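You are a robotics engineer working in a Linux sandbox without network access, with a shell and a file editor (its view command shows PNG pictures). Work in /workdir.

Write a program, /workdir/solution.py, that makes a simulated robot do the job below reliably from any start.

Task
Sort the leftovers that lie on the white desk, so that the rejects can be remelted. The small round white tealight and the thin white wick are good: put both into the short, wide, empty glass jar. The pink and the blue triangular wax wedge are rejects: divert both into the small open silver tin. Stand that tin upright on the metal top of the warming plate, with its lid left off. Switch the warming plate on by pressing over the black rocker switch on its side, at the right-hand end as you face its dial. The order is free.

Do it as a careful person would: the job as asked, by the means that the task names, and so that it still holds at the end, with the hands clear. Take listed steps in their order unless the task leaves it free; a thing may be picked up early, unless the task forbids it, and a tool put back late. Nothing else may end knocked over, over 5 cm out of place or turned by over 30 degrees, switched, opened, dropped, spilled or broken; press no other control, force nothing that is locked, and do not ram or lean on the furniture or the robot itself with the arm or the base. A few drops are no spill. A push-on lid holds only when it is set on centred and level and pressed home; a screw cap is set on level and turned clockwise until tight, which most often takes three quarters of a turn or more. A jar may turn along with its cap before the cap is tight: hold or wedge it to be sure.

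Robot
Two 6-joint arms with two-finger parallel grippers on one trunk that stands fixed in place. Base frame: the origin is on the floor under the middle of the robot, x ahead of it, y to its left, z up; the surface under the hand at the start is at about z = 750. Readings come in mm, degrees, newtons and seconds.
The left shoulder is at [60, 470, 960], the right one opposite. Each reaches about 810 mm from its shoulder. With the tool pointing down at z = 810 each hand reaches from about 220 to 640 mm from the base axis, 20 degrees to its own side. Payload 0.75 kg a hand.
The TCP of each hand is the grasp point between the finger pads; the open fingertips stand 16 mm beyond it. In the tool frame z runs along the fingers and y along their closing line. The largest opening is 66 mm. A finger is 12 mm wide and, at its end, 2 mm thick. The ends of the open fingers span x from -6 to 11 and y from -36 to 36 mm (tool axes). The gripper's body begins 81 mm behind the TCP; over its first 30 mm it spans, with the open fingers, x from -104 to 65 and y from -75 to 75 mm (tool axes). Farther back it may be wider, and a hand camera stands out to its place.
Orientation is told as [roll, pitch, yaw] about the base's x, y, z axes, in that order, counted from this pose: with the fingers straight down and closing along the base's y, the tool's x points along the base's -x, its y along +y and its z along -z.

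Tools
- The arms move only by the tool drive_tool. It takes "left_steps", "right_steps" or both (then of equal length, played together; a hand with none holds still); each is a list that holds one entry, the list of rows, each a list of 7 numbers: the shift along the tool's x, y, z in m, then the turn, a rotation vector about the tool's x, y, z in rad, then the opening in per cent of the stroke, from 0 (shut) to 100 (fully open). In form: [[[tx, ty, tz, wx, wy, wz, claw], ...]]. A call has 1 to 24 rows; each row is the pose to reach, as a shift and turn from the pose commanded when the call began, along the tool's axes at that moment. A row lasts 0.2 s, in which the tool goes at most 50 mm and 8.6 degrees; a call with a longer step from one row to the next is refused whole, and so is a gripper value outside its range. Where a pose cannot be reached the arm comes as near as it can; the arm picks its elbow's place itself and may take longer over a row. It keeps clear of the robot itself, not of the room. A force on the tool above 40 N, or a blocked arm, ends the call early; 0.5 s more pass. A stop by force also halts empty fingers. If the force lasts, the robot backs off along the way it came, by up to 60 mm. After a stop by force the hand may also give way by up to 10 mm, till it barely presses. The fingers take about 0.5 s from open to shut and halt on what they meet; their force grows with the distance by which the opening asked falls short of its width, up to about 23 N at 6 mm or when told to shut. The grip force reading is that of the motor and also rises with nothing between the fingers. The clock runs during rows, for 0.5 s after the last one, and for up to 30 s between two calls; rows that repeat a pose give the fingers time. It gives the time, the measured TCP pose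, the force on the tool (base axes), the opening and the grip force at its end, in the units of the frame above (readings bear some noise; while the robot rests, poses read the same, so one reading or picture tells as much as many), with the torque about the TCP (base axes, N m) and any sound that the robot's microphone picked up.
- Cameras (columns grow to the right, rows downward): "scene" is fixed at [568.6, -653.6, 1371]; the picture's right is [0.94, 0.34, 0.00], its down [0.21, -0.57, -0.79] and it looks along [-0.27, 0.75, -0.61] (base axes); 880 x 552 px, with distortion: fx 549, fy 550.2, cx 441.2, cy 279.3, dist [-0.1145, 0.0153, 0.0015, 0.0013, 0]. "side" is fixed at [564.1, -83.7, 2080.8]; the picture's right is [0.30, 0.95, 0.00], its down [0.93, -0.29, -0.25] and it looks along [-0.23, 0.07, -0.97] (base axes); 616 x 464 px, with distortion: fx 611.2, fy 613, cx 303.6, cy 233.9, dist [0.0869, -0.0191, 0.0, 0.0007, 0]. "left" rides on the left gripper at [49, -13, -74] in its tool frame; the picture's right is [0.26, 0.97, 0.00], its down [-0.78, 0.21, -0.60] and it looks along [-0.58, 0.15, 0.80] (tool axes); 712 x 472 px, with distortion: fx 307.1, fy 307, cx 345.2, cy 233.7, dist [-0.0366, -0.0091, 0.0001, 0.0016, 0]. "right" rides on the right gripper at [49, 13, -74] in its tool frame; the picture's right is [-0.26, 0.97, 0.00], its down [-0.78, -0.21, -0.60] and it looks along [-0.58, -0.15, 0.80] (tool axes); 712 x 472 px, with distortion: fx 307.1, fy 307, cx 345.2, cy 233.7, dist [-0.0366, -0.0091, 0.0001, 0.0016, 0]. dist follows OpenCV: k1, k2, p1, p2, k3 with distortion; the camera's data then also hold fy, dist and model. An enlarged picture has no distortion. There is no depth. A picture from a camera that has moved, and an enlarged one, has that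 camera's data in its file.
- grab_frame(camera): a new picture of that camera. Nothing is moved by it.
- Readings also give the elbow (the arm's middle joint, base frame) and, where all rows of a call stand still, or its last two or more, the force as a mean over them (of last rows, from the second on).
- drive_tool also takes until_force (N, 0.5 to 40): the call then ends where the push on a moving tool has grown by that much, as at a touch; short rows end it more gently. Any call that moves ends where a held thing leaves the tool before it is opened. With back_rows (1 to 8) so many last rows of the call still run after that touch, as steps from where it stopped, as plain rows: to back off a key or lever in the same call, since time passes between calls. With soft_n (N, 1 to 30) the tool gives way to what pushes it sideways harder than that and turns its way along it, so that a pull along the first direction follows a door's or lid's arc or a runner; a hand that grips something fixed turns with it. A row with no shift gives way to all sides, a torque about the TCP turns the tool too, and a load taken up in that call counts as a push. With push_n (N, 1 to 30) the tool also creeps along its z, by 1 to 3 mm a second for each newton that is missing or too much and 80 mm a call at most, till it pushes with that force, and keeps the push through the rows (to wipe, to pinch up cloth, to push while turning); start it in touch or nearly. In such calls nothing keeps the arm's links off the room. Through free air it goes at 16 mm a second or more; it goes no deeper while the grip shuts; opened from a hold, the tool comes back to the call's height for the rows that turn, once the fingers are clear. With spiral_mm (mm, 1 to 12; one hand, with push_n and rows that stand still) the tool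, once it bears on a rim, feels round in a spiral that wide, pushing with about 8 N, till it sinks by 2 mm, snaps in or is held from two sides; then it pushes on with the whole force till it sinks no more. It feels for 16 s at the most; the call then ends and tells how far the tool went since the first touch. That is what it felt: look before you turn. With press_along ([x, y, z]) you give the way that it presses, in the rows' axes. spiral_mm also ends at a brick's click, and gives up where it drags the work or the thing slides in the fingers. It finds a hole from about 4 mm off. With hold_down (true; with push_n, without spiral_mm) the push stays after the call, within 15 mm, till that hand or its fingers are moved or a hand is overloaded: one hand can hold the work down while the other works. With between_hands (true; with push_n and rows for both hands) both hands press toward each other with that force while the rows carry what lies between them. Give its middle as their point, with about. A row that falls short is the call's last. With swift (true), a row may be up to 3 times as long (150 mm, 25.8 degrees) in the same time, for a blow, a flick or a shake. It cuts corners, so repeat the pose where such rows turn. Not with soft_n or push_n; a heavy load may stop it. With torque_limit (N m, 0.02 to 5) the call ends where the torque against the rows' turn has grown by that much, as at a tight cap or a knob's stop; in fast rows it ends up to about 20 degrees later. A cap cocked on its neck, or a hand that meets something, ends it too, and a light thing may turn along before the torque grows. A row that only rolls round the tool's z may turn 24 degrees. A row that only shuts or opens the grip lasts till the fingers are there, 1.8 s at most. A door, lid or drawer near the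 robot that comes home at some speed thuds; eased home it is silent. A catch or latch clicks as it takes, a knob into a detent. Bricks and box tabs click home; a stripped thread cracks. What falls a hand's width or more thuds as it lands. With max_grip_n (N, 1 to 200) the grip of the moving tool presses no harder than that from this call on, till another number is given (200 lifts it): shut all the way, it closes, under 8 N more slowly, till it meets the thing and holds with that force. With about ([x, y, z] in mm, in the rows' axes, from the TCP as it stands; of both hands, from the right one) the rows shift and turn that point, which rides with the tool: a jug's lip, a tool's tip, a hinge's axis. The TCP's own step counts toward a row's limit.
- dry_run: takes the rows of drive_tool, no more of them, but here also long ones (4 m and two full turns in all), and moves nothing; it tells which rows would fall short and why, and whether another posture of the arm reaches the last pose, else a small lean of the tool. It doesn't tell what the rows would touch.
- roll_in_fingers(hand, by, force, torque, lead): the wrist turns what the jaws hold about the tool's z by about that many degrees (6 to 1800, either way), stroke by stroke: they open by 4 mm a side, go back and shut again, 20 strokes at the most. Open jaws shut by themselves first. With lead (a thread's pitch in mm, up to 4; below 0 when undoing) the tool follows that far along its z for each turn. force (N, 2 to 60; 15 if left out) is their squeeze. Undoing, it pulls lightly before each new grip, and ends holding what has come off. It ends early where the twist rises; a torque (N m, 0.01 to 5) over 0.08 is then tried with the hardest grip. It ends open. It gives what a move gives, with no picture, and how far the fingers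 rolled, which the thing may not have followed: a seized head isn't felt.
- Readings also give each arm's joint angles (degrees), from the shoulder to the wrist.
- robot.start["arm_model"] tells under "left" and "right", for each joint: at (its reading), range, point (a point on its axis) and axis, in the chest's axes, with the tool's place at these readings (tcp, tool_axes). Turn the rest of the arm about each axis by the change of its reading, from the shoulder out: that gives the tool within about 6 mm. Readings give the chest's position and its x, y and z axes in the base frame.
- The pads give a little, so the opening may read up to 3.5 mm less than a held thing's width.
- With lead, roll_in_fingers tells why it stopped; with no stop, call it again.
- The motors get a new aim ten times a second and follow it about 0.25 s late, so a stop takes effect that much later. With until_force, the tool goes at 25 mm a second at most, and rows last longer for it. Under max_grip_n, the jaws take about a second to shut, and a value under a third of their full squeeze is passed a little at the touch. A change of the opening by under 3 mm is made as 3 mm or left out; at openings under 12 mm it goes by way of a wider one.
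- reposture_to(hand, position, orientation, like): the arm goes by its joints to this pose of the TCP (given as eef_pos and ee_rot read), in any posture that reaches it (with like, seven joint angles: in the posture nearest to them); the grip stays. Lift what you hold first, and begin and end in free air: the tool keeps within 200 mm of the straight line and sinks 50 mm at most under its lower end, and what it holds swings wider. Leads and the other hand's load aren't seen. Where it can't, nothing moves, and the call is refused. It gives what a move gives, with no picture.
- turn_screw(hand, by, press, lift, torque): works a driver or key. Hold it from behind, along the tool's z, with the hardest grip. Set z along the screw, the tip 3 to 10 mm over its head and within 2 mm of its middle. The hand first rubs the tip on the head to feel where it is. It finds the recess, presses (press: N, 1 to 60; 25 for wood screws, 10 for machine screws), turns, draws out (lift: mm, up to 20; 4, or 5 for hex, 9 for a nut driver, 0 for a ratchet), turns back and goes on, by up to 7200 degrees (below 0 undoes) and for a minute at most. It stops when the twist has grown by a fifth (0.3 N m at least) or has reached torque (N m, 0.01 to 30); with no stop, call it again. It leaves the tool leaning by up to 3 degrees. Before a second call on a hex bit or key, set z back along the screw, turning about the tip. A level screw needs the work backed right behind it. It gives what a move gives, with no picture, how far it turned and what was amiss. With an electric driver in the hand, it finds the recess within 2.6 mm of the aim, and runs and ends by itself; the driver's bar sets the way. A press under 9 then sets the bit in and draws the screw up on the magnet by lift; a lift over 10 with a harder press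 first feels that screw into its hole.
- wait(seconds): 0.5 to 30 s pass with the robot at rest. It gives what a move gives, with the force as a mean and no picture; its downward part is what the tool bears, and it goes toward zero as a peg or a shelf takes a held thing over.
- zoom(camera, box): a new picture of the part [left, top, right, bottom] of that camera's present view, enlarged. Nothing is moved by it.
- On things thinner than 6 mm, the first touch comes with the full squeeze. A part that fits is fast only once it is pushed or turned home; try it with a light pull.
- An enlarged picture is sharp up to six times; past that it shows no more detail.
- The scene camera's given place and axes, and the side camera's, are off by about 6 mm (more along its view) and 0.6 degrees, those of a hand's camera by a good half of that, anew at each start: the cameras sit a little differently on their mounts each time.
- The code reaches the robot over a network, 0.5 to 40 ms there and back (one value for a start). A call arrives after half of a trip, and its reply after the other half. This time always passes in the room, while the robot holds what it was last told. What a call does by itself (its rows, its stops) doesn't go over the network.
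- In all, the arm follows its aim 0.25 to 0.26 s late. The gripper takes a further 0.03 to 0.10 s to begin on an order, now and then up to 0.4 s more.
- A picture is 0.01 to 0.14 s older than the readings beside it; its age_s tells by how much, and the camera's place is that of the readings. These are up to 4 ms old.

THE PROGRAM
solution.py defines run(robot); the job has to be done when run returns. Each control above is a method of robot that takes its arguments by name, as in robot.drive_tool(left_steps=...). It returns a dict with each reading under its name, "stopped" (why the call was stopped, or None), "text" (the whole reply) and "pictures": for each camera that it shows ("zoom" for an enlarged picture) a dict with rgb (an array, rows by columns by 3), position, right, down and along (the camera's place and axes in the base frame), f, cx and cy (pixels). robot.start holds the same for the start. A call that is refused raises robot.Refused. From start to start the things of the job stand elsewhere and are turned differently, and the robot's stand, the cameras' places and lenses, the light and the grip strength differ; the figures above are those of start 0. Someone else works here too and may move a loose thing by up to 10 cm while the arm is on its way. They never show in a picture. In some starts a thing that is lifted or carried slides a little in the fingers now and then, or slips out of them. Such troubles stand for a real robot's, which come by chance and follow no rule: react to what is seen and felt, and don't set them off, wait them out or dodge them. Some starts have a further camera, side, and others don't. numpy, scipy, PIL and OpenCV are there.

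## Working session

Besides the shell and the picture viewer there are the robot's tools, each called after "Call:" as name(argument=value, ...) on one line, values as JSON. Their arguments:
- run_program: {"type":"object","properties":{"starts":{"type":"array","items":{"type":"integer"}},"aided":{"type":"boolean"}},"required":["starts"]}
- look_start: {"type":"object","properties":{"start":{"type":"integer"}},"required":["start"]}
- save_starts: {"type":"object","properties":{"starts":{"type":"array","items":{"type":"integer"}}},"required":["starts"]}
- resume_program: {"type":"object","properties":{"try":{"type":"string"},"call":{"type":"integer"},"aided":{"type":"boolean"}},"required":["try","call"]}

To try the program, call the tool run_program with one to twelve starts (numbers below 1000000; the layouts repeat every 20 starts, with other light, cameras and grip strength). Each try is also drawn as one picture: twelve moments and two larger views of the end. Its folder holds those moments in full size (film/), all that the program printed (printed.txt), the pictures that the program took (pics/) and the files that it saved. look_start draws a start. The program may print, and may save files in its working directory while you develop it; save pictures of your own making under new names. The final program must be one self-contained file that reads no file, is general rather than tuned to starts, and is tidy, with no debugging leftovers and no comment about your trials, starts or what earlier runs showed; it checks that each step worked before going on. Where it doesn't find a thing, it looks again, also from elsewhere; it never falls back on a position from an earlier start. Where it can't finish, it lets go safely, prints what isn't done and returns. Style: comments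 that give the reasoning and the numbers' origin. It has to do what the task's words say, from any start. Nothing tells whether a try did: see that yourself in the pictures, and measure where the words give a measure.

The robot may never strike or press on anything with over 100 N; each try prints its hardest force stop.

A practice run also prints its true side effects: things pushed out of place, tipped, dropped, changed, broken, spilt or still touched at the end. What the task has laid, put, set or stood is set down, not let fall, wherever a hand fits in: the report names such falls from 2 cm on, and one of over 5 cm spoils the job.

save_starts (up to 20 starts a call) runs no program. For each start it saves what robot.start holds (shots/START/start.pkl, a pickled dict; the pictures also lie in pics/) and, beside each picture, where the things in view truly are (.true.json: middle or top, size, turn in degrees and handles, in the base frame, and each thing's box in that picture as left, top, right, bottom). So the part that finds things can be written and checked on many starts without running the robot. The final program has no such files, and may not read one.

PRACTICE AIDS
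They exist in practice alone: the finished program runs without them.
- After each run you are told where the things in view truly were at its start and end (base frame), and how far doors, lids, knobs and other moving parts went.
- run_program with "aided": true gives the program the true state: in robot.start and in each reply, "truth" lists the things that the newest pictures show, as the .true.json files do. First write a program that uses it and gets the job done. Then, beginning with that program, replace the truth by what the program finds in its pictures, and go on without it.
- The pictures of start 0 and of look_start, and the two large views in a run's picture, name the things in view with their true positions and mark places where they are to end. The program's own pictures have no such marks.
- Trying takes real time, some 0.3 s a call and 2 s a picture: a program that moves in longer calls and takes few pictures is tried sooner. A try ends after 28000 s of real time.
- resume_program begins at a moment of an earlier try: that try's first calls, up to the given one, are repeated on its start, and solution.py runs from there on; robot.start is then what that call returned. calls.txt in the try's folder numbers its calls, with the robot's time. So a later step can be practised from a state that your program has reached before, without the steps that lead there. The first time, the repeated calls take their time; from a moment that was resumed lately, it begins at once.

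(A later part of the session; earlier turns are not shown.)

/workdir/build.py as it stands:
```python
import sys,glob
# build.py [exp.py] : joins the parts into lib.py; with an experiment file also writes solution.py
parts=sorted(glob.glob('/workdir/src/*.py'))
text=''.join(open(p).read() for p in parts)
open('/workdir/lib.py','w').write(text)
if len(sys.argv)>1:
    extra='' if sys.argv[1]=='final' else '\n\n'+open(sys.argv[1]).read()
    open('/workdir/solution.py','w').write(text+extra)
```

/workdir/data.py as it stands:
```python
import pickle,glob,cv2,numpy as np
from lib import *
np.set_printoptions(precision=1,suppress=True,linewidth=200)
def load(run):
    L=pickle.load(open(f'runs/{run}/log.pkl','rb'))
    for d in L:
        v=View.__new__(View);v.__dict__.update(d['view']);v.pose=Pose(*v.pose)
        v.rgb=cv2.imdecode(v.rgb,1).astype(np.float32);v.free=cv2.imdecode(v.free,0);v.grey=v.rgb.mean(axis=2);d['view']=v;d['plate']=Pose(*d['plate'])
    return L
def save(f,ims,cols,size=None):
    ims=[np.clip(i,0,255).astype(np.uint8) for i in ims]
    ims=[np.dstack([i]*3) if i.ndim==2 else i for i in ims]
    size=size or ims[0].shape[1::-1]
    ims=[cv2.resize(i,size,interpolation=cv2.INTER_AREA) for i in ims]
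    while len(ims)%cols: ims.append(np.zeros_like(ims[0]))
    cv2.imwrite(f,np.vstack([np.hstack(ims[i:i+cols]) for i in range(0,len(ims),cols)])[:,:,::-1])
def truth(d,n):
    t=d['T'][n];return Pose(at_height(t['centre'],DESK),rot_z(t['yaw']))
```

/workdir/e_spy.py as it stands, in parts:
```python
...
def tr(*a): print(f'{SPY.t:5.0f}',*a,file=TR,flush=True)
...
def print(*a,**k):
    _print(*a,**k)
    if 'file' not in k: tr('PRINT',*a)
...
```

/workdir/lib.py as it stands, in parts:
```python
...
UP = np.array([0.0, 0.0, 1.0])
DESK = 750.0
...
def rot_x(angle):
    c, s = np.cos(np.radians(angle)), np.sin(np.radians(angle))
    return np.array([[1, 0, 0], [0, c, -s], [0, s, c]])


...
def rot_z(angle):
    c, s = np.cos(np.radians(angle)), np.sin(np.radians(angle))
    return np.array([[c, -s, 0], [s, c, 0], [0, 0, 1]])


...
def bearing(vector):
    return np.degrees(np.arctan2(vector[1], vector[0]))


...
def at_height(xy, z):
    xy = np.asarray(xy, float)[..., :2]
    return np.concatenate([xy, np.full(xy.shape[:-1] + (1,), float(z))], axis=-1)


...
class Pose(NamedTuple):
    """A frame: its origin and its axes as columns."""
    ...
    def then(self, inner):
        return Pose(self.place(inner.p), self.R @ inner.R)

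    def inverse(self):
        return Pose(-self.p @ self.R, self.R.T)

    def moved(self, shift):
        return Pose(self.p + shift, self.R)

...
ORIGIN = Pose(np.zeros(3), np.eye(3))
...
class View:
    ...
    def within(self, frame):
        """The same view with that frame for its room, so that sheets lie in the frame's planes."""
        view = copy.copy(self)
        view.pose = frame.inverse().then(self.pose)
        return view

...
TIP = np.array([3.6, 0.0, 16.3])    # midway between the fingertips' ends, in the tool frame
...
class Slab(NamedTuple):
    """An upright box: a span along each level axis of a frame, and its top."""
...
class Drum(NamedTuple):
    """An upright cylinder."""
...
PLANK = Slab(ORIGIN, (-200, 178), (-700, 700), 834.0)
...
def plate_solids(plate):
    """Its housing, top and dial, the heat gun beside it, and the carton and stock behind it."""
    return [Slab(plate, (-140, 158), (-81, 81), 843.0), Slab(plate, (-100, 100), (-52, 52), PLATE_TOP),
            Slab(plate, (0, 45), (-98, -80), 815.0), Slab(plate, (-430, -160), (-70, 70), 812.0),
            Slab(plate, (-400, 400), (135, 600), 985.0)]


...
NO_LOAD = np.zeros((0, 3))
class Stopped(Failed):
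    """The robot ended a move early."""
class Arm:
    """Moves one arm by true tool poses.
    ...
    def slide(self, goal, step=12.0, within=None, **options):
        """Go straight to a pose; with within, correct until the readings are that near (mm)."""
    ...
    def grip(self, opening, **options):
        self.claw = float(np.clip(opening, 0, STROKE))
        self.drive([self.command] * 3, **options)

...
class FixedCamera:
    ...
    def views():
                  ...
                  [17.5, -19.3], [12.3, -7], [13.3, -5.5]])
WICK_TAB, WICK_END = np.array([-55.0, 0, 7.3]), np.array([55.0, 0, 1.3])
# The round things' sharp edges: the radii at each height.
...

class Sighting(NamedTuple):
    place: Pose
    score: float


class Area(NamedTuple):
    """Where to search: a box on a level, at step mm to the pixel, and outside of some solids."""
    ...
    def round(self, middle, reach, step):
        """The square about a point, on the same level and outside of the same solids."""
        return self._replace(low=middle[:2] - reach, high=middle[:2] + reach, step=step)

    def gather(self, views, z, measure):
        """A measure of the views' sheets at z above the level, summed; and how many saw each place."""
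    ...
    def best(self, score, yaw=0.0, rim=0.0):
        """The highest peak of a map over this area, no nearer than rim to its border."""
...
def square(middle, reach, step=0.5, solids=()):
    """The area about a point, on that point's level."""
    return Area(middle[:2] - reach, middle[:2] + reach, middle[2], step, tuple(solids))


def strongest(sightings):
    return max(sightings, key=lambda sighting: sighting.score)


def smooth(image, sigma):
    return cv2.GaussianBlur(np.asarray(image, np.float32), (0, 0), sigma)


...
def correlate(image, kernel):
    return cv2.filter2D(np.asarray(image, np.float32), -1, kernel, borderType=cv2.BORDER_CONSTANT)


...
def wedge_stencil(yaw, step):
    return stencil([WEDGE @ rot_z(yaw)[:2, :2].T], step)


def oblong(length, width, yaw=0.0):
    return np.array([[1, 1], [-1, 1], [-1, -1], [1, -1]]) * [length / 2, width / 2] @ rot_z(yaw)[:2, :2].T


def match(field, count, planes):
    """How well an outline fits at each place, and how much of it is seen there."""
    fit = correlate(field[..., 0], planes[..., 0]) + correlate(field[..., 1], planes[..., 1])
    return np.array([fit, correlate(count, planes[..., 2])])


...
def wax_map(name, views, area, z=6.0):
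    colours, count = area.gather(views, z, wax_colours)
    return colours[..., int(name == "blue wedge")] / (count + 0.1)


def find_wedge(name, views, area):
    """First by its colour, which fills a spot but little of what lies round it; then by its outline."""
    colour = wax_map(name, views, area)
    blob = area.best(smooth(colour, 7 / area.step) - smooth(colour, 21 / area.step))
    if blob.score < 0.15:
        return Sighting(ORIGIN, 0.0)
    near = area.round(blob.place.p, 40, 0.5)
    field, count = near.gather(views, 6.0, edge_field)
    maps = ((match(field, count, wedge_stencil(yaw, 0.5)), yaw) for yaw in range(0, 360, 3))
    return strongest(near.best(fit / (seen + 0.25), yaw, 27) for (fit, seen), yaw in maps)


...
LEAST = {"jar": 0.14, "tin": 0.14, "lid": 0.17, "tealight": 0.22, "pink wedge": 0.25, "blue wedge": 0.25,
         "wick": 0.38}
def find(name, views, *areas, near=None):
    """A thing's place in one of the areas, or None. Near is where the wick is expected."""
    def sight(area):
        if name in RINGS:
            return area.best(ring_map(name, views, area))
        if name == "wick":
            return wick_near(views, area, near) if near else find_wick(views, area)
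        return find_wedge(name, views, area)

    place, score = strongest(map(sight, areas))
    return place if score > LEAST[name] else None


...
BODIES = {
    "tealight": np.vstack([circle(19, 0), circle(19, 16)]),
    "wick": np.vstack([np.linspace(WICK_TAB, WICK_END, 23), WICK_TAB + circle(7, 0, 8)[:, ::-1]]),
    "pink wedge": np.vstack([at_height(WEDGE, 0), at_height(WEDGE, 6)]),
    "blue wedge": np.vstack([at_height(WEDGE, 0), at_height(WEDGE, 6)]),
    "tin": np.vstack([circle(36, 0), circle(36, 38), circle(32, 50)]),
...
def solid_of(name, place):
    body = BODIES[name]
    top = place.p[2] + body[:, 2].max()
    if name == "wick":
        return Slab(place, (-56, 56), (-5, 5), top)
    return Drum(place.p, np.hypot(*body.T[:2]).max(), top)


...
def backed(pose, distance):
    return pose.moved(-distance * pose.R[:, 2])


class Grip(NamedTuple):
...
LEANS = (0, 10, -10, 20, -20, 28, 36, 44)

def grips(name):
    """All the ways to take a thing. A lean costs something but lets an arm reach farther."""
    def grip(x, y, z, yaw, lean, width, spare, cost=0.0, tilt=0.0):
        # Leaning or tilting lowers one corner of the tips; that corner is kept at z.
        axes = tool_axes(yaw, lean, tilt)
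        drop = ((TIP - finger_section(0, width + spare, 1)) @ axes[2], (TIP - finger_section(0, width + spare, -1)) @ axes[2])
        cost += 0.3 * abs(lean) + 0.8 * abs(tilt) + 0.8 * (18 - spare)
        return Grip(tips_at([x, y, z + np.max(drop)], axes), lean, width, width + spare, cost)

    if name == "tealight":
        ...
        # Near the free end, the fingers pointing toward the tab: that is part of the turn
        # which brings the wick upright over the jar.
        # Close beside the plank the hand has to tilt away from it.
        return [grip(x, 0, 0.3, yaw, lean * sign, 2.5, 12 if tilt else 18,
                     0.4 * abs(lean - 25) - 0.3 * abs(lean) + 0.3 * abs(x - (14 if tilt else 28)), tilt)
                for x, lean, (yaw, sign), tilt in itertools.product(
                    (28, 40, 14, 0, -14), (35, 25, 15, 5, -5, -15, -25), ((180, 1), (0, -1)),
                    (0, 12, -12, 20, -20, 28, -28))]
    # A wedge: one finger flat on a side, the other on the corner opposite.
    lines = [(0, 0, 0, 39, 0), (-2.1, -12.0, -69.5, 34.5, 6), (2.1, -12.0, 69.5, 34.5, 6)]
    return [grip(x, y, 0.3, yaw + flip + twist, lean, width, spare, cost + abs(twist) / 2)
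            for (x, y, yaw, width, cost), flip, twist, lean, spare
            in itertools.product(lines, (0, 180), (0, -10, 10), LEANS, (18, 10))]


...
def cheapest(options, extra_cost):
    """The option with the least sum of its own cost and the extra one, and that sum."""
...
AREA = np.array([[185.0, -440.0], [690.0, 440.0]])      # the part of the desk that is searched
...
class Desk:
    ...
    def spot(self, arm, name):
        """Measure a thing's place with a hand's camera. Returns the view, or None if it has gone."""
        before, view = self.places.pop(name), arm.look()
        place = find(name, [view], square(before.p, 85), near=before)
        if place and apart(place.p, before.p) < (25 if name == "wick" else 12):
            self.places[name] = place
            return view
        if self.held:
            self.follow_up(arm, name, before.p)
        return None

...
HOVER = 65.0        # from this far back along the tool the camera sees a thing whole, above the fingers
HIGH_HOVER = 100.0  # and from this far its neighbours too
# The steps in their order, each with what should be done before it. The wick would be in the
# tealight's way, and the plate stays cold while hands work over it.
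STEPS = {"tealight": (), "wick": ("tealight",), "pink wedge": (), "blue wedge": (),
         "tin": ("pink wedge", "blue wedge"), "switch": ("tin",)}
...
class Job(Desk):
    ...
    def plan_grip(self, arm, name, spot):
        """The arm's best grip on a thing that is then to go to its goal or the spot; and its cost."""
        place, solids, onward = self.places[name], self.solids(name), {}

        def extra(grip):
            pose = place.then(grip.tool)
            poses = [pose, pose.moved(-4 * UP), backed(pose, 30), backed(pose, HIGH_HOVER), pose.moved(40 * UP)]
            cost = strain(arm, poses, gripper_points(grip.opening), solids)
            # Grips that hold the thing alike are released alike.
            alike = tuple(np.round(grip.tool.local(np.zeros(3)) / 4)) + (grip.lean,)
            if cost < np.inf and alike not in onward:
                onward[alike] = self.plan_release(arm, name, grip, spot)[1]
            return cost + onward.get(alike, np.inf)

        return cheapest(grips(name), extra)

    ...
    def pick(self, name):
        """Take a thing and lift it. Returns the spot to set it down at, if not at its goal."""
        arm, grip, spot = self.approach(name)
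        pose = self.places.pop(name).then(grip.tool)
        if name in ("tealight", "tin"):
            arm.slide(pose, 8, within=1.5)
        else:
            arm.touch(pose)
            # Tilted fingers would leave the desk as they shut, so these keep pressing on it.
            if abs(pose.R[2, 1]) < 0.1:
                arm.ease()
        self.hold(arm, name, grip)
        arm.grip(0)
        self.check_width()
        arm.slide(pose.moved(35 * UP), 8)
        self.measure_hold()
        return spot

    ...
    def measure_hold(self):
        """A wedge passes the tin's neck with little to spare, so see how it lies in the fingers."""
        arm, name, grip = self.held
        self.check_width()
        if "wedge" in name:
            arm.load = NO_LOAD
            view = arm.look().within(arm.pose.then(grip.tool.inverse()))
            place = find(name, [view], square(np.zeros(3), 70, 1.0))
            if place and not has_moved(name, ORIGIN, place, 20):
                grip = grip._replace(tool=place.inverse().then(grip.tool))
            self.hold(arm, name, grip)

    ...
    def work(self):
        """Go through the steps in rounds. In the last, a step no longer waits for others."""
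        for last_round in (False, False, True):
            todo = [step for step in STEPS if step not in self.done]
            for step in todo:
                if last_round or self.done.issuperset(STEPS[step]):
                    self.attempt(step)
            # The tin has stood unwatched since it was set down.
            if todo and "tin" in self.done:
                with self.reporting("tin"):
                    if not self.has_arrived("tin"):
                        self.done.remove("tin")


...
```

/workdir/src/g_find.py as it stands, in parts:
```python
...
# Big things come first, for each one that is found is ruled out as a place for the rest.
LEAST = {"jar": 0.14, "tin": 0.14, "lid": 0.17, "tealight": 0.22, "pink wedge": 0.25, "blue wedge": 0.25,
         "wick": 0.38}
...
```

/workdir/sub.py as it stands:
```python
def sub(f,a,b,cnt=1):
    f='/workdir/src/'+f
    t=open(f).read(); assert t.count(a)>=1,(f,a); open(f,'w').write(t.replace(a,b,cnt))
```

```bash
cd /workdir && python3 - <<'E'
from sub import sub
sub('g_find.py','''def find_wedge(name, views, area):
    """First by its colour, which fills a spot but little of what lies round it; then by its outline."""
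    colour = wax_map(name, views, area)
    blob = area.best(smooth(colour, 7 / area.step) - smooth(colour, 21 / area.step))
    if blob.score < 0.15:
        return Sighting(ORIGIN, 0.0)
    near = area.round(blob.place.p, 40, 0.5)
    field, count = near.gather(views, 6.0, edge_field)
    maps = ((match(field, count, wedge_stencil(yaw, 0.5)), yaw) for yaw in range(0, 360, 3))
    return strongest(near.best(fit / (seen + 0.25), yaw, 27) for (fit, seen), yaw in maps)
''','''def fit_flat_wedge(views, area):
    field, count = area.gather(views, 6.0, edge_field)
    maps = ((match(field, count, wedge_stencil(yaw, area.step)), yaw) for yaw in range(0, 360, 3))
    return strongest(area.best(fit / (seen + 0.25), yaw, 27) for (fit, seen), yaw in maps)


def patch(outline, step):
    """A filled outline drawn for correlation, which then gives the mean over it."""
    half = int(np.abs(outline).max() / step) + 1
    corners = np.int32(np.rint(outline[:, ::-1] / step + half))
    filled = cv2.fillConvexPoly(np.zeros((2 * half + 1,) * 2, np.float32), corners, 1)
    return filled / filled.sum()


def fit_wedge_on_edge(name, views, area):
    """A wedge that stands on an edge shows its colour in a strip at every height, to all views."""
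    layers = {z: smooth(wax_map(name, views, area, z), 1 / area.step) for z in (2, 10, 18, 26)}
    maps = ((np.mean([correlate(colour, patch(oblong(35 - 0.75 * z, 5, yaw), area.step))
                      for z, colour in layers.items()], axis=0), yaw) for yaw in range(0, 180, 5))
    place, share = strongest(area.best(share, yaw, 18) for share, yaw in maps)
    # Half of that share is about what a flat wedge's outline scores.
    return Sighting(place.then(ON_EDGE), share / 2)


def find_wedge(name, views, area, near):
    """First by its colour, which fills a spot but little of what lies round it; then by its shape."""
    colour = wax_map(name, views, area)
    blob = area.best(smooth(colour, 7 / area.step) - smooth(colour, 21 / area.step))
    if blob.score < 0.15:
        return Sighting(ORIGIN, 0.0)
    area = area.round(blob.place.p, 40, 0.5)
    if near is None or is_level(near):
        flat = fit_flat_wedge(views, area)
        if flat.score > LEAST[name]:
            return flat
    return fit_wedge_on_edge(name, views, area)
''')
sub('g_find.py','''WICK_TAB, WICK_END =''','''ON_EDGE = Pose(np.array([0.0, 3.0, 19.3]), rot_x(90))     # a wedge on its base, from the spot under it
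WICK_TAB, WICK_END =''')
sub('g_find.py','''class Sighting(NamedTuple):''','''def is_level(place):
    """Whether a thing lies as it usually does. After a fall it may not."""
    return place.R[2, 2] > 0.9


class Sighting(NamedTuple):''')
sub('g_find.py','or None. Near is where the wick is expected."""','or None. Near is the place that it is expected at."""')
sub('g_find.py','return find_wedge(name, views, area)','return find_wedge(name, views, area, near)')
sub('h_plan.py','''    body = BODIES[name]
    top = place.p[2] + body[:, 2].max()
    if name == "wick":
        return Slab(place, (-56, 56), (-5, 5), top)
    return Drum(place.p, np.hypot(*body.T[:2]).max(), top)''','''    body = place.place(BODIES[name])
    if name == "wick":
        return Slab(place, (-56, 56), (-5, 5), body[:, 2].max())
    return Drum(place.p, np.hypot(*(body - place.p).T[:2]).max(), body[:, 2].max())''')
sub('h_plan.py','''def grips(name):
    """All the ways to take a thing.''','''def grips(name, place):
    """All the ways to take a thing.''')
sub('h_plan.py','''    # A wedge: one finger flat''','''    if not is_level(place):
        # A wedge on an edge: by its faces, a little above its centre of weight.
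        upright = [grip(0, 0, 15, yaw + twist, lean, 6, spare, abs(twist) / 2)
                   for yaw, twist, lean, spare in itertools.product((0, 180), (0, -20, 20), LEANS, (22, 14))]
        return [grip._replace(tool=ON_EDGE.inverse().then(grip.tool)) for grip in upright]
    # A flat wedge: one finger flat''')
sub('i_job.py','cheapest(grips(name), extra)','cheapest(grips(name, place), extra)')
sub('i_job.py','''        place = find(name, [view], square(before.p, 85), near=before)''','''        foot = before.p if is_level(before) else at_height(before.p, DESK)
        place = find(name, [view], square(foot, 85), near=before)''')
sub('i_job.py','''        if name in ("tealight", "tin"):
            arm.slide(pose, 8, within=1.5)''','''        if pose.place(TIP)[2] > DESK + 20 or name == "tealight" or grip.width == 6:
            arm.slide(pose, 8, within=1.5)''')
E
python3 - <<'E'
import sys;sys.path.insert(0,'/workdir')
from sub import sub
sub('i_job.py','''        pose = self.places.pop(name).then(grip.tool)
        if pose.place(TIP)[2] > DESK + 20 or name == "tealight" or grip.width == 6:
''','''        place = self.places.pop(name)
        pose = place.then(grip.tool)
        if name in ("tealight", "tin") or not is_level(place):
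''')
sub('i_job.py','''        if "wedge" in name:
            arm.load = NO_LOAD''','''        if "wedge" in name and grip.width > THIN:
            arm.load = NO_LOAD''')
sub('i_job.py','''        if name == "wick":
            arm.slide(backed(arm.pose, 30), 8)''','''        if width < THIN:
            arm.slide(backed(arm.pose, 30), 8)''')
sub('i_job.py','''HIGH_HOVER = 100.0  # and from this far its neighbours too
''','''HIGH_HOVER = 100.0  # and from this far its neighbours too
THIN = 12.0         # a thing no wider than this is mostly hidden by the fingers that hold it
''')
sub('i_job.py','''        """Go through the steps in rounds. In the last, a step no longer waits for others."""
        for last_round in (False, False, True):
            todo = [step for step in STEPS if step not in self.done]
            for step in todo:
                if last_round or self.done''','''        """Go through the steps in rounds. After the first a step no longer waits for others,
        since what it clears away may be what hinders them."""
        for waits in (True, False, False):
            todo = [step for step in STEPS if step not in self.done]
            for step in todo:
                if not waits or self.done''')
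E
python3 build.py; cat > t_edge.py <<'E'
from data import *
import lib,sys,time
for run in sys.argv[1:]:
    L=load(run);S=[];cur=[]
    for d in L:
        if d['tag']=='survey': cur.append(d)
        elif cur: S.append(cur);cur=[]
    if cur: S.append(cur)
    # split merged surveys
    out=[]
    for s in S:
        part=[]
        for d in s:
            if part and d['arm'] is None and part[-1]['arm'] is not None: out.append(part);part=[]
            part.append(d)
        out.append(part)
    for s in out[:7]:
        V=[d['view'] for d in s];d=s[-1]
        for n in('pink wedge','blue wedge'):
            t=d['T'][n];sol=[PLANK]+plate_solids(d['plate'])+[solid_of('tin',truth(d,'tin').moved(np.array([-3,-2,0])))]
            A=Area(*AREA,solids=tuple(sol));c=wax_map(n,V,A);b=A.best(smooth(c,7)-smooth(c,21));a=A.round(b.place.p,40,.5)
            f=fit_flat_wedge(V,a);t0=time.time();e=fit_wedge_on_edge(n,V,a)
            print(run,d['call'],n[:4],t['centre'],t['yaw'],t['tilt'],'blob %.2f'%b.score,'flat %.2f'%f.score,'edge %.2f'%e.score,e.place.place([0,0,3]),'%.0f'%bearing(e.place.R[:,0]),'%.1fs'%(time.time()-t0))
E
python3 t_edge.py 023_start40 023_start41 023_start53
```

```text
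023_start40 58 pink [228.0, 14.0, 753.0] 103.0 0 blob 0.62 flat 0.68 edge 0.45 [229.5  11.2 769.3] 20 1.8s
023_start40 58 blue [397.0, 288.0, 753.0] 59.0 0 blob 0.63 flat 0.65 edge 0.47 [391.7 277.2 769.3] 130 1.8s
023_start40 153 pink [345.0, 66.0, 770.0] 65.0 90 blob 0.46 flat 0.21 edge 0.48 [341.2  64.2 769.3] 65 1.6s
023_start40 153 blue [397.0, 288.0, 753.0] 59.0 0 blob 0.63 flat 0.64 edge 0.47 [391.7 277.1 769.3] 130 1.8s
023_start40 183 pink [345.0, 66.0, 770.0] 65.0 90 blob 0.46 flat 0.19 edge 0.48 [341.3  64.2 769.3] 65 1.5s
023_start40 183 blue [397.0, 288.0, 753.0] 59.0 0 blob 0.63 flat 0.60 edge 0.46 [391.8 277.1 769.3] 130 1.8s
023_start40 205 pink [345.0, 66.0, 770.0] 65.0 90 blob 0.46 flat 0.16 edge 0.47 [341.3  64.4 769.3] 65 1.5s
023_start40 205 blue [397.0, 288.0, 753.0] 59.0 0 blob 0.60 flat 0.44 edge 0.47 [390.  281.  769.3] 130 1.5s
023_start40 233 pink [345.0, 66.0, 770.0] 65.0 90 blob 0.45 flat 0.22 edge 0.48 [341.1  63.9 769.3] 65 1.5s
023_start40 233 blue [397.0, 288.0, 753.0] 59.0 0 blob 0.63 flat 0.59 edge 0.47 [391.8 277.1 769.3] 130 1.8s
023_start40 263 pink [345.0, 66.0, 770.0] 65.0 90 blob 0.45 flat 0.21 edge 0.48 [341.2  64.2 769.3] 65 1.6s
023_start40 263 blue [397.0, 288.0, 753.0] 59.0 0 blob 0.63 flat 0.59 edge 0.47 [391.6 277.1 769.3] 130 1.5s
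023_start40 285 pink [345.0, 66.0, 770.0] 65.0 90 blob 0.46 flat 0.17 edge 0.47 [341.5  64.2 769.3] 65 1.3s
023_start40 285 blue [397.0, 288.0, 753.0] 59.0 0 blob 0.62 flat 0.53 edge 0.47 [390.4 280.3 769.3] 130 1.5s
023_start41 58 pink [264.0, -2.0, 753.0] -171.0 0 blob 0.62 flat 0.66 edge 0.48 [262.   -0.7 769.3] 80 1.8s
023_start41 58 blue [294.0, 203.0, 753.0] -79.0 0 blob 0.63 flat 0.54 edge 0.46 [288.8 196.5 769.3] 25 1.9s
023_start53 58 pink [341.0, -68.0, 753.0] -122.0 0 blob 0.62 flat 0.56 edge 0.48 [337.9 -59.7 769.3] 125 2.0s
023_start53 58 blue [304.0, 249.0, 753.0] -1.0 0 blob 0.63 flat 0.70 edge 0.47 [299.8 244.4 769.3] 110 1.7s
```

```bash
cd /workdir && cat > t_edge2.py <<'E'
from data import *
import sys,os
R={'spot':[],'meas':[]}
for run in sys.argv[1:]:
    for d in load(os.path.basename(run)):
        if 'wedge' not in d['tag']: continue
        n=d['tag'].split(' ',1)[1];v=d['view']
        if d['tag'][:4]=='spot':
            t=d['T'][n];A=square(at_height(t['centre'],DESK),85)
        else:
            v=v.within(Pose(*d['arm'][1]).then(Pose(*d['held'][1]).inverse()));A=square(np.zeros(3),70,1.)
        c=wax_map(n,[v],A);b=A.best(smooth(c,7/A.step)-smooth(c,21/A.step));f=fit_flat_wedge([v],A.round(b.place.p,40,.5))
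        R[d['tag'][:4]].append((round(f.score,2),round(b.score,2),run[-8:],d['call'],d['T'][n]['tilt']))
for k,r in R.items(): print(k,len(r),sorted(r)[:8],np.median([x[0] for x in r]))
E
python3 t_edge2.py runs/023_* runs/019_*
```

```text
spot 70 [(0.38, 0.58, '_start48', 180, 0), (0.42, 0.58, '_start42', 156, 0), (0.44, 0.58, '_start42', 158, 0), (0.45, 0.58, '_start44', 169, 0), (0.51, 0.58, '_start39', 144, 0), (0.51, 0.59, '_start37', 204, 0), (0.52, 0.58, '_start39', 146, 0), (0.52, 0.58, '_start41', 140, 0)] 0.65
meas 85 [(0.49, 0.59, '_start30', 130, 0), (0.5, 0.59, '_start48', 196, 0), (0.51, 0.57, '_start48', 165, 0), (0.52, 0.58, '_start39', 154, 2), (0.52, 0.59, '_start48', 194, 0), (0.54, 0.58, '_start35', 196, 1), (0.55, 0.58, '_start35', 192, 1), (0.55, 0.58, '_start35', 194, 0)] 0.69
```

```bash
cd /workdir && python3 - <<'E'
from sub import sub
sub('g_find.py','''def find_wedge(name, views, area, near):''','''def find_wedge(name, views, area):''')
sub('g_find.py','''    if near is None or is_level(near):
        flat = fit_flat_wedge(views, area)
        if flat.score > LEAST[name]:
            return flat
    return fit_wedge_on_edge(name, views, area)''','''    flat = fit_flat_wedge(views, area)
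    return flat if flat.score > LEAST[name] else fit_wedge_on_edge(name, views, area)''')
sub('g_find.py','return find_wedge(name, views, area, near)','return find_wedge(name, views, area)')
sub('g_find.py','or None. Near is the place that it is expected at."""','or None. Near is where the wick is expected."""')
sub('g_find.py','"pink wedge": 0.25, "blue wedge": 0.25,','"pink wedge": 0.3, "blue wedge": 0.3,')
E
cat > e_res.py <<'E'
exec(open('/workdir/e_spy.py').read())
_run2=run
def run(robot):
    if not robot.start.get('pictures'):
        P={};r=None
        for c in('scene','side','left','right'):
            try: r=robot.grab_frame(camera=c);P.update(r['pictures'])
            except robot.Refused: pass
        st=dict(robot.start);st.update(r);st['pictures']=P
        class R:
            start=st;Refused=robot.Refused
            def __getattr__(s,n): return getattr(robot,n)
        return _run2(R())
    _run2(robot)
E
cat > e_slip.py <<'E'
exec(open('/workdir/e_res.py').read())
import os
RNG=np.random.default_rng(int(os.getcwd().split('start')[-1]))
DROP={n:int(RNG.integers(3,hi)) for n,hi in(('tealight',28),('wick',40),('pink wedge',34),('blue wedge',34),('tin',30))}
_follow=Arm.follow
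def follow(s,path,*a,**k):
    h=JOB[0].held
    if h and h[0] is s and h[1] in DROP and s.claw==0:
        n=h[1]
        if DROP[n]<=len(path):
            _follow(s,path[:DROP.pop(n)],*a,**k);low=s.pose.place(s.load)[:,2].min()
            s.grip(s.opening+16);s.slide(s.pose.moved(3*UP));s.grip(0);s.robot.grab_frame(camera='scene');t=SPY.T[n]
            tr('DROPPED',n,'from',s.pose.p,'low %.0f'%low,'->',t['centre'],t['tilt'],'opening',s.opening)
            s.command,s.way,s.unsure=s.told,np.zeros(6),True
            raise Stopped('dropped')
        DROP[n]-=len(path)
    _follow(s,path,*a,**k)
Arm.follow=follow
E
python3 build.py e_res.py
```

```text
(no output)
```

Call:
resume_program(try="runs/023_start40", call=121, aided=true)

```text
start 40: the program ran to its end; ended at 678 s after 297 calls; force stops 0; side effects: none; picture: runs/024_start40/film.png
truly, at the start (base frame, mm): tealight middle [469.0, -263.0, 758.0], turned 18.0 degrees; empty candle jar middle [261.0, -263.0, 794.0], turned -127.0 degrees; waxed wick middle [369.0, -97.0, 758.0], turned 71.0 degrees; wax wedge middle [228.0, 14.0, 753.0], turned 103.0 degrees; candle tin middle [311.0, 115.0, 775.0], turned 10.0 degrees; wax wedge middle [397.0, 288.0, 753.0], turned 59.0 degrees; warming plate top [537.0, 159.0, 862.0], turned -82.0 degrees; warming plate switch middle [568.0, 6.0, 806.0], turned to -0.0 degrees (shut 0.0, open 24.0); warming plate dial middle [452.0, 125.0, 795.0], turned to 0.0 degrees (shut 0.0, open 210.0); warming plate middle [541.0, 151.0, 806.0], turned -82.0 degrees; candle tin lid middle [550.0, -320.0, 755.0], turned -90.0 degrees; heat gun middle [500.0, 452.0, 774.0], turned -103.0 degrees
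truly, at the end (base frame, mm): tealight middle [258.0, -265.0, 765.0], turned 33.0 degrees; empty candle jar middle [261.0, -263.0, 794.0], turned -127.0 degrees; waxed wick middle [259.0, -266.0, 806.0], turned -134.0 degrees; wax wedge middle [541.0, 168.0, 886.0], turned -6.0 degrees; candle tin middle [537.0, 160.0, 887.0], turned -45.0 degrees; wax wedge middle [525.0, 153.0, 886.0], turned 4.0 degrees; warming plate top [537.0, 159.0, 862.0], turned -82.0 degrees; warming plate switch middle [568.0, 6.0, 806.0], turned to 24.0 degrees (shut 0.0, open 24.0); heat gun switch middle [508.0, 491.0, 803.0], turned to -0.0 degrees (shut 0.0, open 24.0); heat gun middle [500.0, 452.0, 774.0], turned -103.0 degrees; heat gun cord middle [548.0, 701.0, 947.0]; wax wedge middle [261.0, 720.0, 753.0], turned 50.0 degrees; candle tin lid middle [550.0, -320.0, 755.0], turned -90.0 degrees; wax wedge middle [214.0, 726.0, 753.0], turned -75.0 degrees; wax wedge middle [303.0, 755.0, 753.0], turned -80.0 degrees; wax wedge middle [243.0, 760.0, 753.0], turned 110.0 degrees
truly, parts that move: warming plate switch turns from 0 (shut) to 24 (open) degrees: -0 at the start, -0 to 24 on the way, 24 at the end; warming plate dial turns from 0 (shut) to 210 (open) degrees: 0 at the start, 0 to 0 on the way, 0 at the end; heat gun switch turns from 0 (shut) to 24 (open) degrees: -0 at the start, -0 to -0 on the way, -0 at the end; front box flap turns from 0 (shut) to 200 (open) degrees: 181.1 at the start, 181.1 to 181.1 on the way, 181.1 at the end; tare key slides from 0 (shut) to 2 (open) mm: -0 at the start, -0 to -0 on the way, -0 at the end; left box flap turns from 0 (shut) to 200 (open) degrees: 158.1 at the start, 158.1 to 158.1 on the way, 158.1 at the end
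pink wedge: the pink wedge was not where the hand looked for it
All done.
```

```bash
cd /workdir && cut -c1-170 runs/024_start40/trace.txt | grep -v survey; python3 t_edge2.py runs/024_start40; python3 - <<'E'
from data import *
L=[d for d in load('024_start40') if d['tag']=='spot pink wedge']
save('/tmp/m.png',[d['view'].rgb for d in L[:9]],3,(534,354))
E
```

```text
  348  spot 90 True jar[ 259. -266.] e[-2.2 -2.8]
  348 arrived tealight True [258.0, -265.0, 765.0] 0
  392  spot 120 True jar[ 259. -266.] e[-2.4 -2.5]
  392 arrived wick True [259.0, -266.0, 806.0] 53
  392 plan 120 pink wedge right lean 28 w 6 28 tilt -70 None
  398  spot 122 False pink wedge lost
  423 plan 150 pink wedge right lean 28 w 6 28 tilt -70 None
  441  spot 152 False pink wedge lost
  466 plan 180 pink wedge right lean 28 w 6 28 tilt -70 None
  486  spot 182 True pink[348.  71.]147° e[3.1 5. ]82°
  486 plan 182 pink wedge left lean 0 w 39 57 tilt 0 None
  497  spot 185 True pink[347.  62.]132° e[ 1.6 -3.7]67°
  497 plan 185 pink wedge left lean 0 w 39 57 tilt 0 None
  501  spot 187 True pink[347.  63.]135° e[ 2.2 -2.8]70°
  505  spot 189 True pink[354.  58.]-114° e[ 9.1 -7.6]-179°
  510 PRINT pink wedge: the pink wedge was not where the hand looked for it
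  510 RECOVER 190 [array([348.2,  61.5, 861.5]), array([ 330.9, -469.7, 1027.2])] [57.0, 28.0]
  512 plan 192 pink wedge left lean 0 w 34.5 52.5 tilt 0 None
  515  spot 194 True pink[347.  63.]132° e[ 1.9 -3.1]67°
  515 plan 194 pink wedge left lean 0 w 39 57 tilt 0 None
  519  spot 196 True pink[347.  63.]132° e[ 2.  -3.5]67°
  523  spot 198 True pink[354.  57.]-114° e[ 8.6 -8.6]-179°
  527 plan 199 pink wedge left lean 0 w 34.5 52.5 tilt 0 None
  530  spot 201 True pink[347.  63.]132° e[ 1.9 -2.9]67°
  530 plan 201 pink wedge left lean 0 w 39 57 tilt 0 None
  534  spot 203 True pink[355.  57.]-114° e[ 9.6 -8.6]-179°
  534 plan 203 pink wedge left lean 0 w 34.5 52.5 tilt 0 None
  540  spot 205 True pink[354.  58.]-114° e[ 9.5 -8.2]-179°
  544  spot 207 True pink[354.  57.]-114° e[ 8.5 -9. ]-179°
  555  hold 34.8 [-9.6  2.4 16.6] 163
  555  picked 216 34.8
  560  hold 34.8 [-8.2  6.2 16.6] 160
  560  spot 219 True tin[307. 112.] e[-3.8 -2.6]
  563  hold 34.8 [-8.5  6.1 16.6] 160
  563  spot 222 True tin[306. 113.] e[-4.5 -1.7]
  567  spot 224 True tin[307. 113.] e[-4.1 -2.3]
  568  letgo 225 34.8 lean 0 low 796.3
  579  spot 230 True tin[306. 113.] e[-4.5 -2.3]
  579 arrived pink wedge True [306.0, 124.0, 774.0] 90
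  579 plan 230 blue wedge left lean 10 w 34.5 52.5 tilt 0 None
  584  spot 232 True blue[392. 287.]60° e[-5.3 -1.3]1°
  589  spot 234 True blue[392. 287.]60° e[-5.3 -1.4]1°
  598  hold 33.6 [13.6  6.8 15.7] 20
  598  picked 241 33.6
  604  hold 33.6 [13.6  6.8 15.7] 20
  604  spot 244 True tin[307. 114.] e[-3.9 -0.5]
  609  spot 247 True tin[307. 113.] e[-4.  -1.9]
  610  letgo 248 33.6 lean 10 low 794.0
  617  spot 253 True tin[306. 113.] e[-4.6 -2.1]
  617 arrived blue wedge True [311.0, 101.0, 774.0] 90
  617 plan 253 tin left lean 0 w 2 20 tilt 0 None
  619  spot 255 True tin[306. 113.] e[-4.9 -1.7]
  622  spot 257 True tin[306. 113.] e[-4.7 -2. ]
  629  hold 2.4 [ 3.6 31.  55.3] 30
  629  picked 263 2.4
  639  letgo 270 2.4 lean 0 low 860.8
  646  spot 274 True tin[532. 159.]^ e[-4.8 -1.1]
  646 arrived tin True [537.0, 160.0, 887.0] 0
  653 panel [2.1 0.3 0.9]
  662   call 285 None ['heard: click']
  676  spot 292 True tin[532. 159.]^ e[-4.6 -1. ]
  676 arrived tin True [537.0, 160.0, 887.0] 0
  678 PRINT All done.
spot 15 [(0.3, 0.39, '_start40', 122, 90), (0.3, 0.49, '_start40', 203, 90), (0.31, 0.5, '_start40', 187, 90), (0.32, 0.51, '_start40', 185, 90), (0.32, 0.51, '_start40', 196, 90), (0.32, 0.51, '_start40', 205, 90), (0.32, 0.52, '_start40', 194, 90), (0.32, 0.52, '_start40', 201, 90)] 0.32
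meas 5 [(0.43, 0.57, '_start40', 218, 93), (0.45, 0.57, '_start40', 221, 93), (0.49, 0.58, '_start40', 216, 93), (0.69, 0.57, '_start40', 241, 0), (0.94, 0.57, '_start40', 243, 0)] 0.49
```

View /tmp/m.png

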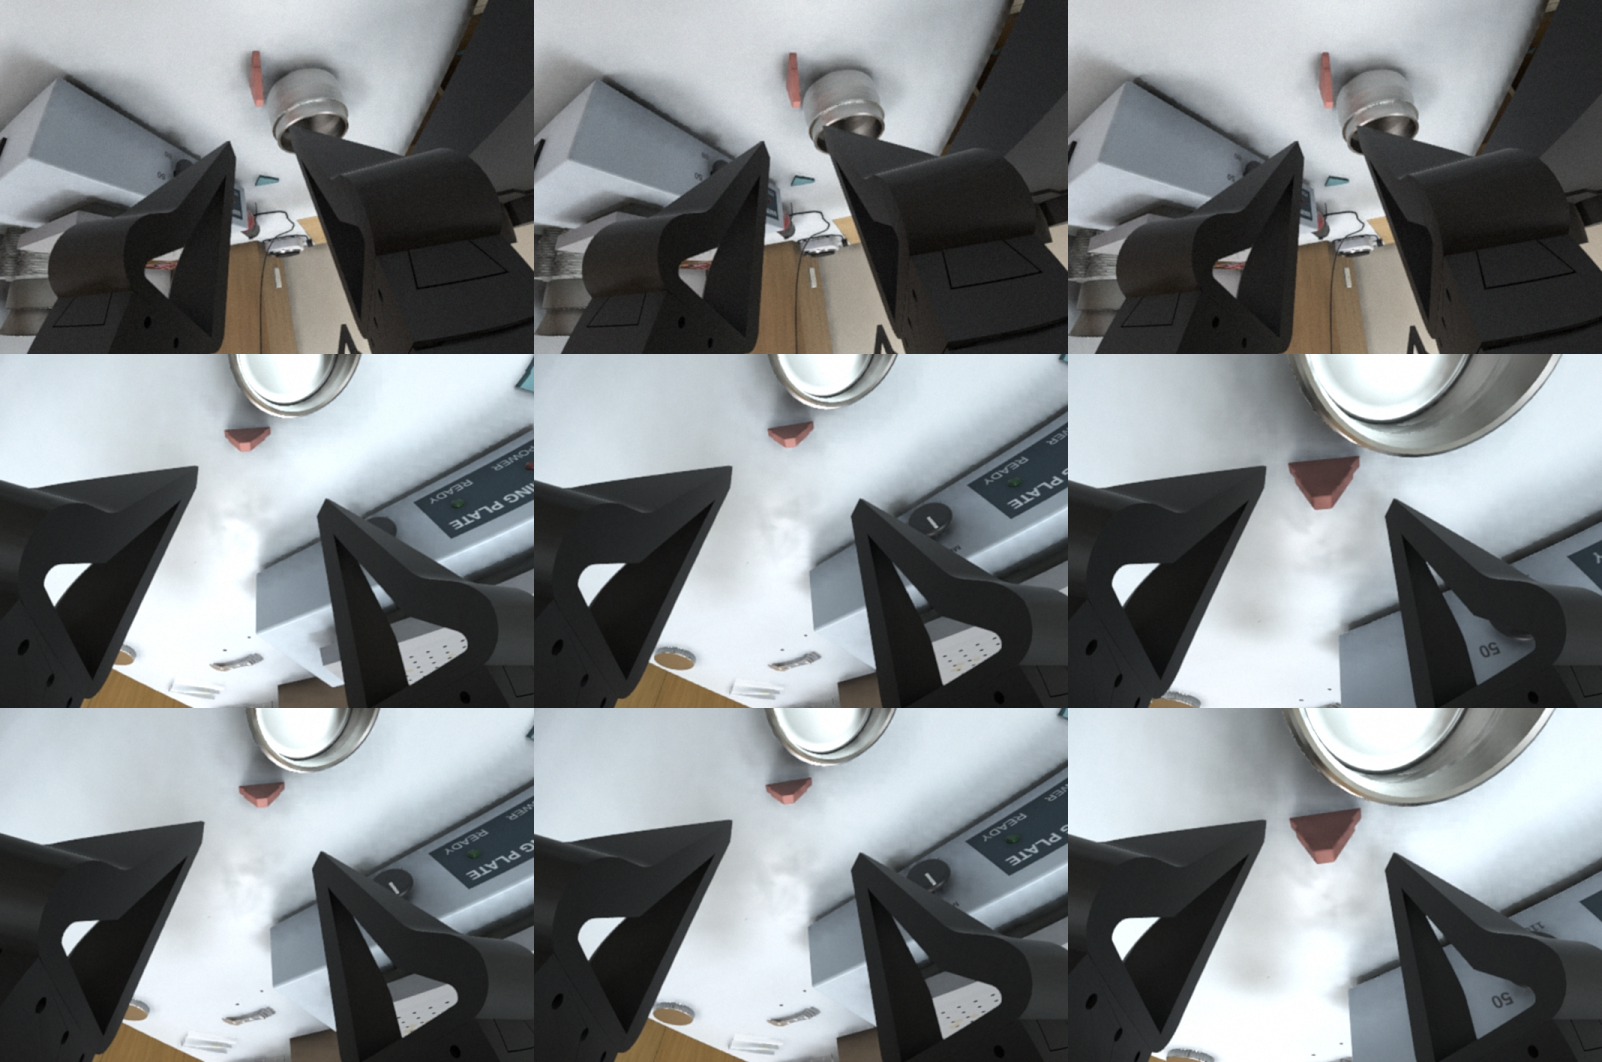

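```bash
cd /workdir && python3 - <<'E'
from sub import sub
sub('g_find.py','''def find_wedge(name, views, area):''','''def find_wedge(name, views, area, near):''')
sub('g_find.py','''    return flat if flat.score > LEAST[name] else fit_wedge_on_edge(name, views, area)''','''    # To one camera a wedge on an edge may look like a flat one, and scores up to 0.33 as such.
    least = LEAST[name] if near is None or is_level(near) else 0.45
    return flat if flat.score > least else fit_wedge_on_edge(name, views, area)''')
sub('g_find.py','return find_wedge(name, views, area)','return find_wedge(name, views, area, near)')
sub('g_find.py','or None. Near is where the wick is expected."""','or None. Near is the place that it is expected at."""')
E
python3 build.py e_res.py; python3 - <<'E'
from data import *
for d in [d for d in load('024_start40') if d['tag']=='spot pink wedge']:
    near=Pose(np.array([341,64,750.]),rot_z(65)).then(ON_EDGE)
    p,s=find_wedge('pink wedge',[d['view']],square(at_height(near.p,DESK),85),near);print(d['call'],p.place([0,0,3]),round(bearing(p.R[:,0])),is_level(p),round(s,2))
E
```

```text
122 [343.3  70.7 769.3] 75 False 0.45
152 [343.3  71.  769.3] 75 False 0.45
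182 [343.2  70.7 769.3] 75 False 0.45
185 [341.   63.4 769.3] 65 False 0.45
187 [341.4  63.5 769.3] 65 False 0.45
189 [341.3  63.9 769.3] 65 False 0.45
194 [341.2  63.6 769.3] 65 False 0.45
196 [341.4  63.5 769.3] 65 False 0.45
198 [341.7  63.9 769.3] 70 False 0.45
201 [341.3  63.6 769.3] 65 False 0.45
203 [341.1  63.4 769.3] 65 False 0.45
205 [341.1  63.3 769.3] 65 False 0.45
207 [341.5  63.4 769.3] 65 False 0.45
```

```bash
cd /workdir && python3 - <<'E'
from sub import sub
sub('g_find.py','for z in (2, 10, 18, 26)}','for z in (0, 9, 18, 27, 36)}')
sub('g_find.py','oblong(35 - 0.75 * z, 5, yaw)','oblong(35 - 0.75 * z, 6, yaw)')
E
python3 build.py e_res.py; python3 - <<'E'
from data import *
for d in [d for d in load('024_start40') if d['tag']=='spot pink wedge'][:6]:
    near=Pose(np.array([341,64,750.]),rot_z(65)).then(ON_EDGE)
    p,s=find_wedge('pink wedge',[d['view']],square(at_height(near.p,DESK),85),near);print(d['call'],p.place([0,0,3]),round(bearing(p.R[:,0])),is_level(p),round(s,2))
E
python3 t_edge.py 024_start40 | grep pink | head -3
```

```text
122 [342.2  64.9 769.3] 70 False 0.44
152 [342.2  65.  769.3] 70 False 0.44
182 [341.9  64.  769.3] 70 False 0.44
185 [340.8  63.5 769.3] 65 False 0.44
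187 [341.2  63.6 769.3] 65 False 0.44
189 [341.3  63.9 769.3] 65 False 0.44
024_start40 60 pink [345.0, 66.0, 770.0] 65.0 90 blob 0.46 flat 0.22 edge 0.47 [340.3  64.3 769.3] 65 1.6s
024_start40 88 pink [345.0, 66.0, 770.0] 65.0 90 blob 0.46 flat 0.19 edge 0.47 [340.4  64.3 769.3] 65 1.5s
024_start40 118 pink [345.0, 66.0, 770.0] 65.0 90 blob 0.46 flat 0.22 edge 0.47 [340.3  64.2 769.3] 65 1.3s
```

Call:
resume_program(try="runs/023_start40", call=121, aided=true)

```text
start 40: the program ran to its end; ended at 548 s after 208 calls; force stops 0; side effects: none; picture: runs/025_start40/film.png
truly, at the start (base frame, mm): tealight middle [469.0, -263.0, 758.0], turned 18.0 degrees; empty candle jar middle [261.0, -263.0, 794.0], turned -127.0 degrees; waxed wick middle [369.0, -97.0, 758.0], turned 71.0 degrees; wax wedge middle [228.0, 14.0, 753.0], turned 103.0 degrees; candle tin middle [311.0, 115.0, 775.0], turned 10.0 degrees; wax wedge middle [397.0, 288.0, 753.0], turned 59.0 degrees; warming plate top [537.0, 159.0, 862.0], turned -82.0 degrees; warming plate switch middle [568.0, 6.0, 806.0], turned to -0.0 degrees (shut 0.0, open 24.0); warming plate dial middle [452.0, 125.0, 795.0], turned to 0.0 degrees (shut 0.0, open 210.0); warming plate middle [541.0, 151.0, 806.0], turned -82.0 degrees; candle tin lid middle [550.0, -320.0, 755.0], turned -90.0 degrees; heat gun middle [500.0, 452.0, 774.0], turned -103.0 degrees
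truly, at the end (base frame, mm): tealight middle [258.0, -265.0, 765.0], turned 33.0 degrees; empty candle jar middle [261.0, -263.0, 794.0], turned -127.0 degrees; waxed wick middle [259.0, -266.0, 806.0], turned -134.0 degrees; wax wedge middle [532.0, 161.0, 886.0], turned 3.0 degrees; candle tin middle [538.0, 159.0, 887.0], turned -47.0 degrees; wax wedge middle [551.0, 158.0, 877.0], turned -55.0 degrees; warming plate top [537.0, 159.0, 862.0], turned -82.0 degrees; warming plate switch middle [568.0, 6.0, 806.0], turned to 24.0 degrees (shut 0.0, open 24.0); heat gun switch middle [508.0, 491.0, 803.0], turned to -0.0 degrees (shut 0.0, open 24.0); heat gun middle [500.0, 452.0, 774.0], turned -103.0 degrees; heat gun cord middle [548.0, 701.0, 947.0]; wax wedge middle [261.0, 720.0, 753.0], turned 50.0 degrees; candle tin lid middle [550.0, -320.0, 755.0], turned -90.0 degrees; wax wedge middle [214.0, 726.0, 753.0], turned -75.0 degrees; wax wedge middle [303.0, 755.0, 753.0], turned -80.0 degrees; wax wedge middle [243.0, 760.0, 753.0], turned 110.0 degrees
truly, parts that move: warming plate switch turns from 0 (shut) to 24 (open) degrees: -0 at the start, -0 to 24 on the way, 24 at the end; warming plate dial turns from 0 (shut) to 210 (open) degrees: 0 at the start, 0 to 0 on the way, 0 at the end; heat gun switch turns from 0 (shut) to 24 (open) degrees: -0 at the start, -0 to -0 on the way, -0 at the end; front box flap turns from 0 (shut) to 200 (open) degrees: 181.1 at the start, 181.1 to 181.1 on the way, 181.1 at the end; tare key slides from 0 (shut) to 2 (open) mm: -0 at the start, -0 to -0 on the way, -0 at the end; left box flap turns from 0 (shut) to 200 (open) degrees: 158.1 at the start, 158.1 to 158.1 on the way, 158.1 at the end
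All done.
```

```bash
cd /workdir && cut -c1-170 runs/025_start40/trace.txt | grep -v survey | sed -n 5,16p; python3 build.py e_slip.py
```

```text
  404 plan 120 pink wedge right lean 28 w 6 28 tilt -70 None
  410  spot 122 True pink[340.  66.]70°^ e[-5.1 -0.3]5°
  416  spot 124 True pink[340.  67.]70°^ e[-4.5  0.7]5°
  426  hold 4.8 [ 1.8  2.8 15. ] 180
  426  picked 129 4.8
  430  hold 4.8 [ 1.8  2.8 15. ] 180
  430  spot 131 True tin[307. 111.] e[-3.6 -3.6]
  432  spot 134 True tin[308. 112.] e[-3.  -3.1]
  435  letgo 135 4.8 lean 28 low 769.5
  441  spot 140 True tin[308. 112.] e[-3.2 -3.4]
  441 arrived pink wedge True [313.0, 115.0, 774.0] 90
  441 plan 140 blue wedge left lean 10 w 34.5 52.5 tilt 0 None
```

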